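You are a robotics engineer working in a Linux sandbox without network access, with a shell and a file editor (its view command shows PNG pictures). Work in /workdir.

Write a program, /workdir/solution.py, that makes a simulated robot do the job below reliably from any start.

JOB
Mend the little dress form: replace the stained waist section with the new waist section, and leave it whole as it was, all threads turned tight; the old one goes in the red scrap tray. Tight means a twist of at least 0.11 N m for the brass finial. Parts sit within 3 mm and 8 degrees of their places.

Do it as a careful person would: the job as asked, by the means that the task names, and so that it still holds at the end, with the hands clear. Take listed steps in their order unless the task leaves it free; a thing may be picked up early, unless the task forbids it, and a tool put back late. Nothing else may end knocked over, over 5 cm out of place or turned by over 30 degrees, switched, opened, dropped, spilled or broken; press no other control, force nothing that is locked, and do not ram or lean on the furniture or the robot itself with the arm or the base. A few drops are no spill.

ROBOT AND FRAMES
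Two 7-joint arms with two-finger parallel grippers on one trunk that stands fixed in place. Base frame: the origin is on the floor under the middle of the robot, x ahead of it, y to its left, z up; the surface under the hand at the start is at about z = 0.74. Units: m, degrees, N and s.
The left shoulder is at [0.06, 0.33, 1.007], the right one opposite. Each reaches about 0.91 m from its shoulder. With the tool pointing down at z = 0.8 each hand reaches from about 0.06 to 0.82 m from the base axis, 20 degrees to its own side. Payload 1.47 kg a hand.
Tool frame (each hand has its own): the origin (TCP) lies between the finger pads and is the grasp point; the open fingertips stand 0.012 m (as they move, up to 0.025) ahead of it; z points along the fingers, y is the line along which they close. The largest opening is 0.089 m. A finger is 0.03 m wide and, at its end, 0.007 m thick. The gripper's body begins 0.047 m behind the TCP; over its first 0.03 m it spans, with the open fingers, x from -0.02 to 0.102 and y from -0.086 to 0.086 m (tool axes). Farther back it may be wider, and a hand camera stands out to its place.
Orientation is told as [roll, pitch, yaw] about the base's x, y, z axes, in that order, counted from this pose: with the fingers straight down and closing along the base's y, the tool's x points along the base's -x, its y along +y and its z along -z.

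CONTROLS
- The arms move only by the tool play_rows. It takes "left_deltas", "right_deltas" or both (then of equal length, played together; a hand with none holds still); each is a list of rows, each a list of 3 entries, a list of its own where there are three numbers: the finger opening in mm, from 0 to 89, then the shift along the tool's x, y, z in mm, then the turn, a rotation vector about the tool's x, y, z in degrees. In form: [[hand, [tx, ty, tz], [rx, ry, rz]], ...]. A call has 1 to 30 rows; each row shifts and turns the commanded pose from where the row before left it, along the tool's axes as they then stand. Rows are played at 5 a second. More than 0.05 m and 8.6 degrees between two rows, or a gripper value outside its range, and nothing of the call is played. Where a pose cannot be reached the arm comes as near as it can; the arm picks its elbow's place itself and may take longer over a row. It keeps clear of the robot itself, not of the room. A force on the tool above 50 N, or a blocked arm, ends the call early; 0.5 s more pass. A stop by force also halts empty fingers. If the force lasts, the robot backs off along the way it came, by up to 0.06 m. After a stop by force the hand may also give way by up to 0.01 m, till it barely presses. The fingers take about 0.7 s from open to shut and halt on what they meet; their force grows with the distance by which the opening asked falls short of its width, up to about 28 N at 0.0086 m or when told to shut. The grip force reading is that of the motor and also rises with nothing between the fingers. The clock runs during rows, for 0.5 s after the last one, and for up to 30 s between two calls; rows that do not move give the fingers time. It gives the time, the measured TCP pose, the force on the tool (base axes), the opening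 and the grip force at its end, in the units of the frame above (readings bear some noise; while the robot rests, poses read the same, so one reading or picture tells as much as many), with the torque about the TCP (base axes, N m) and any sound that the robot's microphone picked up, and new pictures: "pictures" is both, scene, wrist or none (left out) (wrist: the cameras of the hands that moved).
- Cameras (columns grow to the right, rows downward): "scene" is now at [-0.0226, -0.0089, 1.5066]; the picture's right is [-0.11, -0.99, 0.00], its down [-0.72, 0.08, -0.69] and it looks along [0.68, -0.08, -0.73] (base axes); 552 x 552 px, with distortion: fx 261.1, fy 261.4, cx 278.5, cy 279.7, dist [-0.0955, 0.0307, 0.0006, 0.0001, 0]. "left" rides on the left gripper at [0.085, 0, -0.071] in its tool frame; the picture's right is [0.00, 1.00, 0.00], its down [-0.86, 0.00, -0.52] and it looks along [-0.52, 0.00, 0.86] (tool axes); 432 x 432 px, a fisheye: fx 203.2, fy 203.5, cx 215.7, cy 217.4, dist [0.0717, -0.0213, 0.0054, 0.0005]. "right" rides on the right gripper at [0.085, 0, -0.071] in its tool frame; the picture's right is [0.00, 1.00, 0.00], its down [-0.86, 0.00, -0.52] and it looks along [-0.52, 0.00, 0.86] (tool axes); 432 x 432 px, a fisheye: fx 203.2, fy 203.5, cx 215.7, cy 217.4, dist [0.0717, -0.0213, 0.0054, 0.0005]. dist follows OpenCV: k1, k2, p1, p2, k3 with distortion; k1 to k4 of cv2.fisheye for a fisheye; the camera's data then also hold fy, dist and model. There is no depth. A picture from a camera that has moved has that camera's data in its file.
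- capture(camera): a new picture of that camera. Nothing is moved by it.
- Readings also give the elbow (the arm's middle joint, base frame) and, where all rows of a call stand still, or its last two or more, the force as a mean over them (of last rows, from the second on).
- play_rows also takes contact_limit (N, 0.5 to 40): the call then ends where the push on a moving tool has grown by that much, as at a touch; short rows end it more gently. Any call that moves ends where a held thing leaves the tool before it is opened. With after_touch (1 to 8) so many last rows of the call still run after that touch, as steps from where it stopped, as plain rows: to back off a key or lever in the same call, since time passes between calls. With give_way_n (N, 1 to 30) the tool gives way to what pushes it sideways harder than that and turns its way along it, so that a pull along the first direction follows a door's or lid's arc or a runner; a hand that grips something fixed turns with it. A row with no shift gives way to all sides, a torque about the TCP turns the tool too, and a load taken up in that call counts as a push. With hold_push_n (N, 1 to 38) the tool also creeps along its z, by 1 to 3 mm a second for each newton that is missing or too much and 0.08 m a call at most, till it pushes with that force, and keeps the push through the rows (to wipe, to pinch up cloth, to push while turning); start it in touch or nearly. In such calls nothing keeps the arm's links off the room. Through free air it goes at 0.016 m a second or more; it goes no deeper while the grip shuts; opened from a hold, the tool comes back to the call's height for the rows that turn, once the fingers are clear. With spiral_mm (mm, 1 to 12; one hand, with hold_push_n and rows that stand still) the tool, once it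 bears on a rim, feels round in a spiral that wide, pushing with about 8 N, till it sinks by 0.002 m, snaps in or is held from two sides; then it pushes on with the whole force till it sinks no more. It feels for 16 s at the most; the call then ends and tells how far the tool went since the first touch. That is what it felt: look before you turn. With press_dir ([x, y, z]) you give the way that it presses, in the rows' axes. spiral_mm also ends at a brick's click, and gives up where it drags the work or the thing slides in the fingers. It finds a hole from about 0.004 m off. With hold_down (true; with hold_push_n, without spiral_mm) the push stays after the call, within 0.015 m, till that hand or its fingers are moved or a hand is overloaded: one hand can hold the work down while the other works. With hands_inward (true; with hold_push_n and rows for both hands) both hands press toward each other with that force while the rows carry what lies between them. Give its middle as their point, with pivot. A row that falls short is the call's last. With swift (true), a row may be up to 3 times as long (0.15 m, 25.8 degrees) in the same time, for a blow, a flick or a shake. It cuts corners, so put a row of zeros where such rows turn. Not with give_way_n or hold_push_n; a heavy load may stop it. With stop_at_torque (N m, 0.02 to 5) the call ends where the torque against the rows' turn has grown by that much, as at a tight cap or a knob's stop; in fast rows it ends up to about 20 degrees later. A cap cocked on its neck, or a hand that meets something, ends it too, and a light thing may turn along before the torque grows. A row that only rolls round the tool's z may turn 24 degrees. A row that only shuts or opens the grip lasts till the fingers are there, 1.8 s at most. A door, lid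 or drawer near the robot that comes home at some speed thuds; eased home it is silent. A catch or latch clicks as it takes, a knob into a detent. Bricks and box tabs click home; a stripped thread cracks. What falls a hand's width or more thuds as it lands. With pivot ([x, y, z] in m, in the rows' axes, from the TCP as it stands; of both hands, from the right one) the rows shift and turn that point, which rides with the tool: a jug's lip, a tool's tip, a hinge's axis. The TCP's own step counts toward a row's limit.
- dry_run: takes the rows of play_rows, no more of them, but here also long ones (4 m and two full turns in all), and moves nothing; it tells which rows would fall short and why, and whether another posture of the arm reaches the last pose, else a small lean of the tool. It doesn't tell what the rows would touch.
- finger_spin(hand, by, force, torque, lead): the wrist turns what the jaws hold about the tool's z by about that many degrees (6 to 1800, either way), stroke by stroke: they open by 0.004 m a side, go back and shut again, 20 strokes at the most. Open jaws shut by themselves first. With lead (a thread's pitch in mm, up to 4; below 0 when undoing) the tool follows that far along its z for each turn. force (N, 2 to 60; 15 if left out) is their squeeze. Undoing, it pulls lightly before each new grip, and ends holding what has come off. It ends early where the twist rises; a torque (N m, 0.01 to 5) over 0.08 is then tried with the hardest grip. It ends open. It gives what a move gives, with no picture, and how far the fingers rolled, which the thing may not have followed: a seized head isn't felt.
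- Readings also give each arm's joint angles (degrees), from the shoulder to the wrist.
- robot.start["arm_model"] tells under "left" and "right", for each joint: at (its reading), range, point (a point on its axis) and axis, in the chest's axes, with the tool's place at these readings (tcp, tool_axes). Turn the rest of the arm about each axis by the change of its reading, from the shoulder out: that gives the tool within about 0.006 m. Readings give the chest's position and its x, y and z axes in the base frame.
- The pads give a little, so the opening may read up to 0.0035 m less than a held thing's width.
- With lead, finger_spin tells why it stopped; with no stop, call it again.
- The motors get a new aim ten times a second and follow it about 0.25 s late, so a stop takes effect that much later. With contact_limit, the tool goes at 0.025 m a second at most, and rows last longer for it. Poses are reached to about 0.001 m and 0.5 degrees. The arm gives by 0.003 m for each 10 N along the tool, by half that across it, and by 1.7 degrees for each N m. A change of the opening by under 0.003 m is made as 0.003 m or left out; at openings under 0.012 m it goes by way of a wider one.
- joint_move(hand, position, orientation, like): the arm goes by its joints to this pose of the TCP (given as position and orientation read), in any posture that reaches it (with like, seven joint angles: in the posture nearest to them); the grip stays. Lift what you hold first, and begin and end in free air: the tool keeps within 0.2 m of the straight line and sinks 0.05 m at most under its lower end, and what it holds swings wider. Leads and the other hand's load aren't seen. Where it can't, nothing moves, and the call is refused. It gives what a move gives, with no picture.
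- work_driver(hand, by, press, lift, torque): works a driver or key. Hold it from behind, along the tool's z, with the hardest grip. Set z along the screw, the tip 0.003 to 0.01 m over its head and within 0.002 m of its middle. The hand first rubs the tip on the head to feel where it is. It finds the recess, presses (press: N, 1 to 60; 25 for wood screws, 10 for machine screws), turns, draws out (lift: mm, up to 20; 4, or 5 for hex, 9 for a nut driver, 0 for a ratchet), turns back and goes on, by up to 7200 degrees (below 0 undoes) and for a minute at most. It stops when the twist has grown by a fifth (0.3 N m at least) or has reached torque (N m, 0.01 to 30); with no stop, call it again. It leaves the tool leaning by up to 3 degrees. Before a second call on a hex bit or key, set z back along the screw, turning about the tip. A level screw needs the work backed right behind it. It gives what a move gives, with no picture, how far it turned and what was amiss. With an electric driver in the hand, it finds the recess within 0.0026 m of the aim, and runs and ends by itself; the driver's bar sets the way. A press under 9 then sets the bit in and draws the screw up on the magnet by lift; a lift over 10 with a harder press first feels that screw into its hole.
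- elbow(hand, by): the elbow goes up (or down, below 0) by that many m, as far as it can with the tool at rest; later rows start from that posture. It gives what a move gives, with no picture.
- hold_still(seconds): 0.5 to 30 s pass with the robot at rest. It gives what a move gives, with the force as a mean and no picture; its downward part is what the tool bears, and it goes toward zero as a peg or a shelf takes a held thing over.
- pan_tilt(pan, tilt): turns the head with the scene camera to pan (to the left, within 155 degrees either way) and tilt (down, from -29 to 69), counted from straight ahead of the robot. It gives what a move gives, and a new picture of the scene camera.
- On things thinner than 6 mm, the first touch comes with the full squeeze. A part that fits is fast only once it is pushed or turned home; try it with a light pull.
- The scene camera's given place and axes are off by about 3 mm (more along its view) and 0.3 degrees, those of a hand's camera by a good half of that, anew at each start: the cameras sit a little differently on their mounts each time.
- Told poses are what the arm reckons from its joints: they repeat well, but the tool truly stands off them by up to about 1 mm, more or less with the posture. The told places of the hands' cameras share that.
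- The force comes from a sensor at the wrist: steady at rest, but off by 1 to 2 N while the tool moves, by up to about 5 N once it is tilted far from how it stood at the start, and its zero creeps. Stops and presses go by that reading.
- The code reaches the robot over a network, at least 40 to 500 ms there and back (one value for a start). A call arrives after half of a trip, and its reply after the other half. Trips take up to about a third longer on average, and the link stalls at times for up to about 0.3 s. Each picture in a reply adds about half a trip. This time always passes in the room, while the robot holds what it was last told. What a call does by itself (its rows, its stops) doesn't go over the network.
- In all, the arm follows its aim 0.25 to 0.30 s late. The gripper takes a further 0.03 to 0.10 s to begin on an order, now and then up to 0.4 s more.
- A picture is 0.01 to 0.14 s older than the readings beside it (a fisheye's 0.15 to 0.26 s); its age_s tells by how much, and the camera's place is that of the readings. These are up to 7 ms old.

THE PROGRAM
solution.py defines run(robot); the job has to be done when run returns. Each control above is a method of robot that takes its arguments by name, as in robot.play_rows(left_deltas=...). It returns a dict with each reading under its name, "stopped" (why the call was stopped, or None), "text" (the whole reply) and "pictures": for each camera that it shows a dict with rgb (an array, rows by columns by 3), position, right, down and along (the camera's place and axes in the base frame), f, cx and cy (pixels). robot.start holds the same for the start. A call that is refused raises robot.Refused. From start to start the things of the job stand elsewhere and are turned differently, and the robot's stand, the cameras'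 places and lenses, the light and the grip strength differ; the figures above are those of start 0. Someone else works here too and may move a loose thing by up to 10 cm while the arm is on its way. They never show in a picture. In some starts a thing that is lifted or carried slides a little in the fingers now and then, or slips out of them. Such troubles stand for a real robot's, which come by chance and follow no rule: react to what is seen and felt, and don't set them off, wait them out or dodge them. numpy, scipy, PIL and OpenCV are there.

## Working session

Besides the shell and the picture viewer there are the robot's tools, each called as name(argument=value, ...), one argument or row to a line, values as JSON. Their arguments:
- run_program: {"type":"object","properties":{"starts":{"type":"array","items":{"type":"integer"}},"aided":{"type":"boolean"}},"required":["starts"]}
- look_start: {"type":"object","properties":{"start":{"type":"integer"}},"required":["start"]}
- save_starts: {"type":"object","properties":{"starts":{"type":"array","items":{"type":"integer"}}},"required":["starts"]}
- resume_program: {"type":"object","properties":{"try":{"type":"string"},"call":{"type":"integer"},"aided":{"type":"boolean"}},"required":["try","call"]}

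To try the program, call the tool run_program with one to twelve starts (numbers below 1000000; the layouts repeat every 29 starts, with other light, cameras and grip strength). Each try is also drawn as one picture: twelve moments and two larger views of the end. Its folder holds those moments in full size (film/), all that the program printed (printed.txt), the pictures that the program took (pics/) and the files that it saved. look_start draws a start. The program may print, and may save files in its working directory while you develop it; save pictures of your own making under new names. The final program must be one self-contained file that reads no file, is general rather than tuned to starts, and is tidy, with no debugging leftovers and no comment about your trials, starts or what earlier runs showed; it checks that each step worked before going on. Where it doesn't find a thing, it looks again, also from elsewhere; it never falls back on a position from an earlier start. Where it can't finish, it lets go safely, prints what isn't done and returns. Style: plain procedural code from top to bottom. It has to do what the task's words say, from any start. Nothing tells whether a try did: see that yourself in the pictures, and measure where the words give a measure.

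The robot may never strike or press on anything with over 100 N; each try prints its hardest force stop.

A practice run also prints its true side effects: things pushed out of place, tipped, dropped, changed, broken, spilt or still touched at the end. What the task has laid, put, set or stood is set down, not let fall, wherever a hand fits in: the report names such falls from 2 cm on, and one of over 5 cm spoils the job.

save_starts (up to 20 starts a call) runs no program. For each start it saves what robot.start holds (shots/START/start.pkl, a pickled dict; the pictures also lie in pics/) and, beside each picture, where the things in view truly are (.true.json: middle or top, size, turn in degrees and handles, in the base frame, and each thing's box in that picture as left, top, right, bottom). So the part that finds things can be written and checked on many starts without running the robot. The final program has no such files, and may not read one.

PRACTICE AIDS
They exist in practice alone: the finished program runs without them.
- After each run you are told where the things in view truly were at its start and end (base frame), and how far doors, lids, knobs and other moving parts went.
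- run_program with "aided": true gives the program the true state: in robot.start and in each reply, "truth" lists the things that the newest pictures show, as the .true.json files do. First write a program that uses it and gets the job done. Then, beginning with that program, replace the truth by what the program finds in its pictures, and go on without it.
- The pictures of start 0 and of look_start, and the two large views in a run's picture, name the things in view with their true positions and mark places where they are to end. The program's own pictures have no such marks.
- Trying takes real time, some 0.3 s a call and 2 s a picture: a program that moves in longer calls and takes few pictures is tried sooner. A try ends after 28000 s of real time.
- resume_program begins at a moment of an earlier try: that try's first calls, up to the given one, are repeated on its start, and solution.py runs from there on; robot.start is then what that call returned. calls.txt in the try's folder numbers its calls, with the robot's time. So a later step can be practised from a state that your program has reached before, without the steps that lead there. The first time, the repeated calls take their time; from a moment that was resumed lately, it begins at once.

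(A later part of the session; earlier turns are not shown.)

```bash
cd /workdir && ls . dev runs && cat dev/base.py && cat dev/e3.py && cat dev/e4.py
```

```text
.:
dev
pics
runs
shots
solution.py
start0

dev:
base.py
e1.py
e2.py
e3.py
e4.py
geo.py
kin.py
layouts.pkl
mont.py

runs:
002_start1
004_start0
005_start0
006_start0
007_start0
008_start0
008_start1
009_start7
import numpy as np, cv2, pickle
from scipy.spatial.transform import Rotation as Rot
np.set_printoptions(precision=4,suppress=True,linewidth=160)
R0=np.diag([-1.,1.,-1.])
S={}
def rmat(o): return Rot.from_euler('xyz',o,degrees=True).as_matrix()@R0
def note(r):
    if 'left_position' in r: S['r']=r
    if r.get('truth'): S['truth']=r['truth']
    return r
def pose(h):
    r=S['r']; return np.array(r[h+'_position']),rmat(r[h+'_orientation'])
def rows_to(p0,Ra,p1,Rb,gap,step=0.04,turn=8.0):
    rv=Rot.from_matrix(Ra.T@Rb).as_rotvec()
    n=int(max(1,np.ceil(np.linalg.norm(p1-p0)/step),np.ceil(np.degrees(np.linalg.norm(rv))/turn)))
    rows=[];R=Ra
    for i in range(n):
        rows.append([float(gap),(R.T@(p1-p0)/n*1000).tolist(),np.degrees(rv/n).tolist()])
        R=R@Rot.from_rotvec(rv/n).as_matrix()
    return rows
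def move(robot,h,p,o,gap,step=0.04,turn=8.0,**kw):
    p0,Ra=pose(h)
    Rb=rmat(o) if np.ndim(o)==1 else o
    rows=rows_to(p0,Ra,np.array(p,float),Rb,gap,step,turn)
    for i in range(0,len(rows),30):
        r=note(robot.play_rows(**{h+'_deltas':rows[i:i+30]},**kw))
        if r['stopped']: print('STOP',r['stopped']); break
    return r
def show(h,tag=''):
    r=S['r']; print(tag,'t',r['t'],r[h+'_position'],r[h+'_orientation'],'F',r[h+'_ft_force'],'M',r[h+'_moment'],'gap',r[h+'_finger_gap'],r[h+'_gripper_force'],'q',r[h+'_joint angles'],r['stopped'])
def T(name):
    tr=S['truth']
    tr=tr['things'] if isinstance(tr,dict) else tr
    for t in tr:
        if t['name']==name and 'centre' in t: return t
def frame(phi,th):
    f,t=np.radians([phi,th])
    z=np.array([np.cos(f)*np.sin(t),np.sin(f)*np.sin(t),-np.cos(t)]); x=np.array([np.cos(f)*np.cos(t),np.sin(f)*np.cos(t),np.sin(t)])
    return np.stack([x,np.cross(z,x),z],1)
def angles(h):
    p,R=pose(h); y=R[:,1]
    phi=np.degrees(np.arctan2(y[0],-y[1]))
    if h=='left' and phi>150: phi-=360
    if h=='right' and phi<-150: phi+=360
    u=np.array([np.cos(np.radians(phi)),np.sin(np.radians(phi)),0])
    return phi,np.degrees(np.arctan2(R[:,2]@u,-R[2,2]))
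def go(robot,h,p,phi,th,gap,step=0.04,turn=7.5,**kw):
    p0,Ra=pose(h); f0,t0=angles(h); p=np.array(p,float)
    n=int(max(1,np.ceil(np.linalg.norm(p-p0)/step),np.ceil(np.hypot(phi-f0,th-t0)/turn)))
    rows=[];P=p0;R=Ra
    for i in range(1,n+1):
        P1=p0+(p-p0)*i/n; R1=frame(f0+(phi-f0)*i/n,t0+(th-t0)*i/n)
        rows.append([float(gap),(R.T@(P1-P)*1000).tolist(),Rot.from_matrix(R.T@R1).as_rotvec(degrees=True).tolist()])
        P,R=P1,R1
    for i in range(0,len(rows),30):
        r=note(robot.play_rows(**{h+'_deltas':rows[i:i+30]},**kw))
        if r['stopped']: print('STOP',r['stopped']); break
    return r
def grip(robot,h,gap,n=2,**kw):
    return note(robot.play_rows(**{h+'_deltas':[[float(gap),[0,0,0],[0,0,0]]]*n},**kw))
def ahead(gap): return 0.012+np.sqrt(0.055**2-(0.035465-(0.0889-gap)/2)**2)-0.042039
def extra(r):
    print('   ',[l for l in r['text'].split('\n') if not l.startswith(('left_','right_','chest','head','t:'))], r['stopped'])
def tr(*names):
    for n in names:
        t=T(n)
        if t: print('   truth',n,t['centre'],t['yaw'],t['tilt'],t['foot_top_z'])
import time
def roll(robot,h,deg,gap,dz=0.0,rate=24,**kw):
    n=int(np.ceil(abs(deg)/rate))
    return note(robot.play_rows(**{h+'_deltas':[[float(gap),[0,0,dz/n],[0,0,deg/n]]]*n},**kw))
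def q7room(h,sign):
    q=S['r'][h+'_joint angles'][6]
    s=sign if h=='right' else -sign
    return 165-q if s>0 else 165+q
def run(robot):
    t0=time.time()
    note(robot.start)
    f=T('brass finial'); fx,fy,_=f['centre']; yaw=T('dress form foot')['yaw']
    h='right' if fy<0.02 else 'left'; o='left' if h=='right' else 'right'; sg=1 if h=='left' else -1
    go(robot,o,[0.33,-0.36*sg,1.1],-90*-sg,0,89); show(o)
    go(robot,h,[fx,fy,1.04],-90*sg,0,50); show(h)
    z=0.996; tot=0
    go(robot,h,[fx,fy,z],-90*sg,0,45); show(h)
    for i in range(12):
        roll(robot,h,q7room(h,1),38); show(h,'back')
        ph,_=angles(h)
        p,R=pose(h); 
        R1=frame(ph,0)
        note(robot.play_rows(**{h+'_deltas':[[38.,(R.T@(np.array([fx,fy,z+tot/360e3])-p)*1000).tolist(),Rot.from_matrix(R.T@R1).as_rotvec(degrees=True).tolist()],[10.,[0,0,0],[0,0,0]]]})); show(h,'shut')
        a=q7room(h,-1); q0=S['r'][h+'_joint angles'][6]
        r=roll(robot,h,-a,10,dz=-a/360,stop_at_torque=0.2); show(h,'turn'); extra(r)
        tot+=abs(S['r'][h+'_joint angles'][6]-q0); print('tot',tot,'wall',time.time()-t0)
        if tot>1700:
            r=note(robot.play_rows(**{h+'_deltas':[[10.,[0,0,-1.5],[0,0,0]]]+[[10.,[0,0,0],[0,0,0]]]*2},pictures='wrist')); show(h,'pull'); tr('brass finial','dress form foot')
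            if r[h+'_ft_force'][2]>-1.8: break
            note(robot.play_rows(**{h+'_deltas':[[10.,[0,0,1.5],[0,0,0]]]}))
        grip(robot,h,38,1)
    p,_=pose(h); ph,_=angles(h)
    go(robot,h,[fx,fy,1.03],ph,0,10,pictures='wrist'); show(h); tr('brass finial','dress form foot')
    go(robot,h,[fx-0.1,fy+0.1*sg,1.03],-150*sg,0,10,turn=8.4,pictures='wrist'); show(h)
    P=[0.28,0.22*sg]
    go(robot,h,P+[0.79],-150*sg,0,10); show(h)
    go(robot,h,P+[0.76],-150*sg,0,10,contact_limit=3); show(h)
    grip(robot,h,60,1); go(robot,h,P+[0.85],-150*sg,0,60,pictures='wrist'); tr('brass finial')
    go(robot,h,[0.42,0.1*sg,1.04],-150*sg,0,60)
    go(robot,h,[fx,fy,1.03],-150*sg,0,60,pictures='wrist')
    go(robot,h,[fx,fy,0.9765],-150*sg,0,45,pictures='wrist'); show(h)
    grip(robot,h,10,1); show(h,'neck')
    go(robot,h,[fx,fy,1.03],-150*sg,0,10,step=0.01,pictures='wrist'); show(h); tr('neck block','dress form foot')
    go(robot,h,[fx-0.1,fy+0.1*sg,1.03],-150*sg,0,10); 
    P=[0.36,0.24*sg]
    go(robot,h,P+[0.79],-150*sg,0,10); show(h)
    go(robot,h,P+[0.76],-150*sg,0,10,contact_limit=3); show(h)
    grip(robot,h,60,1); go(robot,h,P+[0.85],-150*sg,0,60,pictures='wrist'); tr('neck block')
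    go(robot,h,[0.33,0.36*sg,1.1],-90*sg,0,89)
    print('wall',time.time()-t0)
    h=o; sg=-sg; phi=yaw if h=='left' else yaw+180; TH=70
    u=np.array([np.cos(np.radians(phi)),np.sin(np.radians(phi)),0])
    slots=[[0.40,-0.04*sg+0.02],[0.29,-0.04*sg+0.02],[0.39,0.07*sg+0.02],[0.28,0.07*sg+0.02]]
    go(robot,h,np.array([fx,fy,1.04])-0.12*u,phi,TH,89,pictures='wrist'); show(h)
    for name,P in zip(['shoulder section','chest section','bust section','rib section'],slots):
        t=T(name); c=np.array(t['centre']); c[2]=t['foot_top_z'][0]+0.0236; c-=0.008*u
        go(robot,h,[c[0]-0.04*u[0],c[1]-0.04*u[1],1.0],phi,TH,89,pictures='wrist')
        go(robot,h,c,phi,TH,80,pictures='wrist'); show(h,'at')
        grip(robot,h,20,1); show(h,name)
        go(robot,h,[c[0],c[1],1.02],phi,TH,20,step=0.015,pictures='both'); show(h); tr(name,'dress form foot')
        go(robot,h,P+[0.98],-60*sg,TH,20); show(h)
        go(robot,h,P+[0.785],-60*sg,TH,20); show(h)
        go(robot,h,P+[0.757],-60*sg,TH,20,contact_limit=3); show(h,'down')
        grip(robot,h,80,1); go(robot,h,P+[0.82],-60*sg,TH,80,pictures='both'); tr(name)
        go(robot,h,P+[1.0],-60*sg,TH,80)
        go(robot,h,np.array([fx,fy,1.02])-0.1*u,phi,TH,89); show(h)
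        print('wall',time.time()-t0)
    go(robot,h,np.array([fx,fy,1.0])-0.04*u,phi,TH,89,pictures='both')
import time
C={}
def cgo(robot,h,p,phi,th,gap,step=0.04,turn=7.5,still=0,dry=False,**kw):
    p0,f0,t0=C[h]; p=np.array(p,float)
    n=int(max(1,np.ceil(np.linalg.norm(p-p0)/step),np.ceil(np.hypot(phi-f0,th-t0)/turn)))
    rows=[];P=p0;R=frame(f0,t0)
    for i in range(1,n+1):
        P1=p0+(p-p0)*i/n; R1=frame(f0+(phi-f0)*i/n,t0+(th-t0)*i/n)
        rows.append([float(gap),(R.T@(P1-P)*1000).tolist(),Rot.from_matrix(R.T@R1).as_rotvec(degrees=True).tolist()])
        P,R=P1,R1
    rows+=[[float(gap),[0,0,0],[0,0,0]]]*still
    if dry: return robot.dry_run(**{h+'_deltas':rows})
    r=note(robot.play_rows(**{h+'_deltas':rows},**kw))
    C[h]=(p,phi,th)
    return r
def err(h,tag):
    p,R=pose(h); c,f,t=C[h]
    print(tag,S['r']['t'],np.round((p-c)*1000,1),np.round(Rot.from_matrix(R@frame(f,t).T).as_rotvec(degrees=True),2),S['r'][h+'_ft_force'],S['r']['stopped'])
def run(robot):
    note(robot.start)
    for h in ('left','right'): C[h]=(pose(h)[0],)+angles(h)
    print(C)
    cgo(robot,'right',[0.3,-0.3,1.1],150,0,89)
    h='left'
    cgo(robot,h,[0.4,0.2,1.05],-90,60,50); err(h,'big')
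    for i in range(3):
        note(robot.hold_still(seconds=0.5)); err(h,'hold')
    for d in ([0.3,0,0],[0.3,0,0],[0.3,0,0],[-0.5,0,0],[0,0.5,0],[0,0.5,0],[0,-1,0],[0,0,-1],[0,0,-3],[2,0,0],[0,0,30],[0,30,0],[0,-30,-30]):
        cgo(robot,h,C[h][0]+np.array(d)/1000,-90,60,50); err(h,str(d))
        cgo(robot,h,C[h][0],-90,60,50,still=1); err(h,'    still')
    r=cgo(robot,h,[0.3,0.1,0.766],-90,60,50,dry=True); print({k:v for k,v in r.items() if k not in('truth',)})
    r=cgo(robot,h,[0.25,0.2,0.766],-30,60,50,dry=True); print({k:v for k,v in r.items() if k not in('truth',)})
    r=cgo(robot,h,[0.9,0.0,1.0],-90,60,50,dry=True); print({k:v for k,v in r.items() if k not in('truth',)})
    cgo(robot,h,[0.38,0.1,1.05],-180,0,50,still=1); err(h,'down')
    cgo(robot,'right',[0.38,-0.12,1.06],90,90,50,still=2); err('right','look')
    robot.capture(camera='right')
    cgo(robot,h,[0.38,0.1,1.05],-90,0,89,still=2); err(h,'down')
    robot.capture(camera='right')
    try: print(robot.elbow(hand='left',by=0.05)['text'])
    except robot.Refused as e: print('refused',e)
```

```bash
cd /workdir && cat dev/geo.py dev/kin.py dev/mont.py && ls runs/008_start1/pics | head -100 && cat shots/1/pics/000_left.true.json | head -120
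```

```text
import numpy as np, cv2, json, pickle
def project(c,P):
    P=np.asarray(P,float); d=P-np.asarray(c['position'])
    x=d@np.asarray(c['right']); y=d@np.asarray(c['down']); z=d@np.asarray(c['along'])
    k=c['dist']
    if c['model']=='fisheye':
        r=np.hypot(x,y)+1e-12; t=np.arctan2(r,z); t2=t*t
        s=t*(1+t2*(k[0]+t2*(k[1]+t2*(k[2]+t2*k[3]))))/r
        return np.stack([c['cx']+c['f']*x*s,c['cy']+c['fy']*y*s],-1)
    x=x/z;y=y/z;r2=x*x+y*y;s=1+r2*(k[0]+r2*(k[1]+r2*k[4]))
    return np.stack([c['cx']+c['f']*(x*s+2*k[2]*x*y+k[3]*(r2+2*x*x)),c['cy']+c['fy']*(y*s+k[2]*(r2+2*y*y)+2*k[3]*x*y)],-1)
def ortho(c,z,x0,x1,y0,y1,res):
    xs=np.arange(x1,x0,-res); ys=np.arange(y1,y0,-res)
    X,Y=np.meshgrid(xs,ys,indexing='ij')
    uv=project(c,np.stack([X,Y,np.full_like(X,z)],-1)).astype(np.float32)
    return cv2.remap(c['rgb'],uv[...,0],uv[...,1],cv2.INTER_CUBIC)
def load(path):
    c=json.load(open(path.replace('.png','.json'))); c['rgb']=cv2.imread(path)[...,::-1].copy()
    for k in ('position','right','down','along','dist'): c[k]=np.array(c[k])
    return c
import numpy as np, pickle
from scipy.spatial.transform import Rotation as Rot
from scipy.optimize import least_squares
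AM=pickle.load(open('/workdir/shots/0/start.pkl','rb'))['arm_model']
CH=np.array([0,0,1.007])
def rot(a,t):
    K=np.array([[0,-a[2],a[1]],[a[2],0,-a[0]],[-a[1],a[0],0]])
    return np.eye(3)+np.sin(t)*K+(1-np.cos(t))*K@K
def fk(h,q):
    m=AM[h]; R=np.eye(3); t=np.zeros(3); pts=[]; axs=[]
    for i in range(7):
        a=np.array(m['axis'][i]); a=a/np.linalg.norm(a); p=np.array(m['point'][i])
        pts.append(R@p+t+CH); axs.append(R@a)
        Ri=rot(a,np.radians(q[i]-m['at'][i]))
        t=t+R@(p-Ri@p); R=R@Ri
    return R@np.array(m['tcp'])+t+CH, R@np.array(m['tool_axes']).T, np.array(pts), np.array(axs)
def frame(phi,th):
    f,t=np.radians([phi,th])
    z=np.array([np.cos(f)*np.sin(t),np.sin(f)*np.sin(t),-np.cos(t)]); x=np.array([np.cos(f)*np.cos(t),np.sin(f)*np.cos(t),np.sin(t)])
    return np.stack([x,np.cross(z,x),z],1)
def ik(h,p,R,q0,iters=60):
    q=np.array(q0,float); rng=np.array(AM[h]['range'])
    for it in range(iters):
        P,Q,pts,axs=fk(h,q)
        e=np.r_[p-P,0.3*Rot.from_matrix(R@Q.T).as_rotvec()]
        if np.linalg.norm(e)<2e-4: break
        J=np.vstack([np.cross(axs,P-pts).T,0.3*axs.T])
        dq=J.T@np.linalg.solve(J@J.T+1e-4*np.eye(6),e)
        dq*=min(1,0.2/np.abs(dq).max())
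        q=np.clip(q+np.degrees(dq),rng[:,0]+1,rng[:,1]-1)
    return q,np.linalg.norm(e)
def track(h,q,a,b,n=12):
    a=np.array(a,float);b=np.array(b,float);w=0
    for s in np.linspace(0,1,n+1)[1:]:
        c=a+(b-a)*s
        q,e=ik(h,c[:3],frame(c[3],c[4]),q); w=max(w,e)
    return q,w
def home(h):
    m=AM[h]; return np.array(m['at']), np.r_[np.array(m['tcp'])+CH,-180 if h=='left' else 180,0]
import sys
from PIL import Image, ImageDraw
# usage: mont.py out cols size [crop l,t,r,b] files...
a=sys.argv[1:]
out=a.pop(0); cols=int(a.pop(0)); size=int(a.pop(0))
crop=None
if ',' in a[0]: crop=tuple(int(v) for v in a.pop(0).split(','))
ims=[]
for f in a:
    m=Image.open(f).convert('RGB')
    if crop: m=m.crop(crop)
    m=m.resize((size,int(size*m.size[1]/m.size[0])),Image.BICUBIC)
    ImageDraw.Draw(m).text((4,4),'/'.join(f.split('/')[-3:]),fill=(255,255,0))
    ims.append(m)
h=max(m.size[1] for m in ims)
W=Image.new('RGB',(cols*size,h*((len(ims)+cols-1)//cols)))
for i,m in enumerate(ims): W.paste(m,(i%cols*size,i//cols*h))
W.save(out)
000_left.json
000_left.png
000_right.json
000_right.png
000_scene.json
000_scene.png
037_left.json
037_left.png
044_left.json
044_left.png
046_left.json
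046_left.png
047_left.json
047_left.png
049_left.json
049_left.png
054_left.json
054_left.png
057_left.json
057_left.png
058_left.json
058_left.png
060_left.json
060_left.png
067_left.json
067_left.png
069_right.json
069_right.png
071_right.json
071_right.png
072_right.json
072_right.png
074_right.json
074_right.png
074_scene.json
074_scene.png
080_right.json
080_right.png
080_scene.json
080_scene.png
083_right.json
083_right.png
084_right.json
084_right.png
087_right.json
087_right.png
087_scene.json
087_scene.png
092_right.json
092_right.png
092_scene.json
092_scene.png
095_right.json
095_right.png
096_right.json
096_right.png
099_right.json
099_right.png
099_scene.json
099_scene.png
104_right.json
104_right.png
104_scene.json
104_scene.png
107_right.json
107_right.png
108_right.json
108_right.png
111_right.json
111_right.png
111_scene.json
111_scene.png
116_right.json
116_right.png
116_scene.json
116_scene.png
119_right.json
119_right.png
119_scene.json
119_scene.png
{"time_s": 0.0, "things": [{"name": "dress form foot", "centre": [0.559, 0.029, 0.86], "size": [0.12, 0.12, 0.241], "yaw": -111.0, "tilt": 0, "foot_top_z": [0.74, 0.981], "box": [149, 192, 190, 226]}, {"name": "seat section", "centre": [0.562, 0.028, 0.806], "size": [0.086, 0.058, 0.022], "yaw": -111.0, "tilt": 0, "foot_top_z": [0.795, 0.817], "box": [151, 210, 182, 227]}, {"name": "hip section", "centre": [0.562, 0.028, 0.828], "size": [0.085, 0.057, 0.022], "yaw": -111.0, "tilt": 0, "foot_top_z": [0.817, 0.839], "box": [149, 214, 181, 236]}, {"name": "new waist section", "centre": [0.575, 0.193, 0.755], "size": [0.068, 0.048, 0.022], "yaw": -89.0, "tilt": 0, "foot_top_z": [0.744, 0.766], "box": [214, 208, 238, 226]}, {"name": "rib section", "centre": [0.557, 0.03, 0.872], "size": [0.073, 0.053, 0.022],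 "yaw": -111.0, "tilt": 0, "foot_top_z": [0.861, 0.883], "box": [149, 226, 175, 239]}, {"name": "bust section", "centre": [0.555, 0.031, 0.894], "size": [0.078, 0.058, 0.022], "yaw": -111.0, "tilt": 0, "foot_top_z": [0.883, 0.905], "box": [142, 228, 175, 248]}, {"name": "chest section", "centre": [0.556, 0.03, 0.916], "size": [0.086, 0.057, 0.022], "yaw": -111.0, "tilt": 0, "foot_top_z": [0.905, 0.927], "box": [139, 233, 174, 253]}, {"name": "shoulder section", "centre": [0.56, 0.029, 0.938], "size": [0.092, 0.047, 0.022], "yaw": -111.0, "tilt": 0, "foot_top_z": [0.927, 0.949], "box": [133, 242, 175, 265]}, {"name": "neck block", "centre": [0.559, 0.029, 0.959], "size": [0.029, 0.029, 0.02], "yaw": -111.0, "tilt": 0, "foot_top_z": [0.949, 0.969], "box": [143, 254, 159, 266]}, {"name": "brass finial", "centre": [0.559, 0.029, 0.986], "size": [0.028, 0.028, 0.034], "yaw": -111.0, "tilt": 0, "foot_top_z": [0.969, 1.003], "box": [141, 261, 157, 279]}, {"name": "stained waist section", "centre": [0.56, 0.029, 0.85], "size": [0.068, 0.048, 0.022], "yaw": -111.0, "tilt": 0, "foot_top_z": [0.839, 0.861], "box": [150, 220, 176, 236]}, {"name": "red scrap tray", "top": [0.482, -0.175, 0.744], "size": [0.14, 0.12], "yaw": -105.0}, {"name": "red scrap tray", "centre": [0.482, -0.175, 0.752], "size": [0.15, 0.13, 0.025], "yaw": -105.0, "tilt": 0, "foot_top_z": [0.74, 0.765], "box": [74, 160, 126, 215]}]}
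```

```bash
cd /workdir && mkdir -p tmp && python3 dev/mont.py tmp/a.png 4 400 runs/008_start1/pics/{037,044,046,047,049,054,057,058,060,067}_left.png runs/009_start7/pics/04{4,6}_right.png && python3 dev/mont.py tmp/b.png 4 400 runs/008_start1/pics/{069,071,072,074,080,083,084,087,092,095,096,099,107,108,111,119}_right.png
```

```text
(no output)
```

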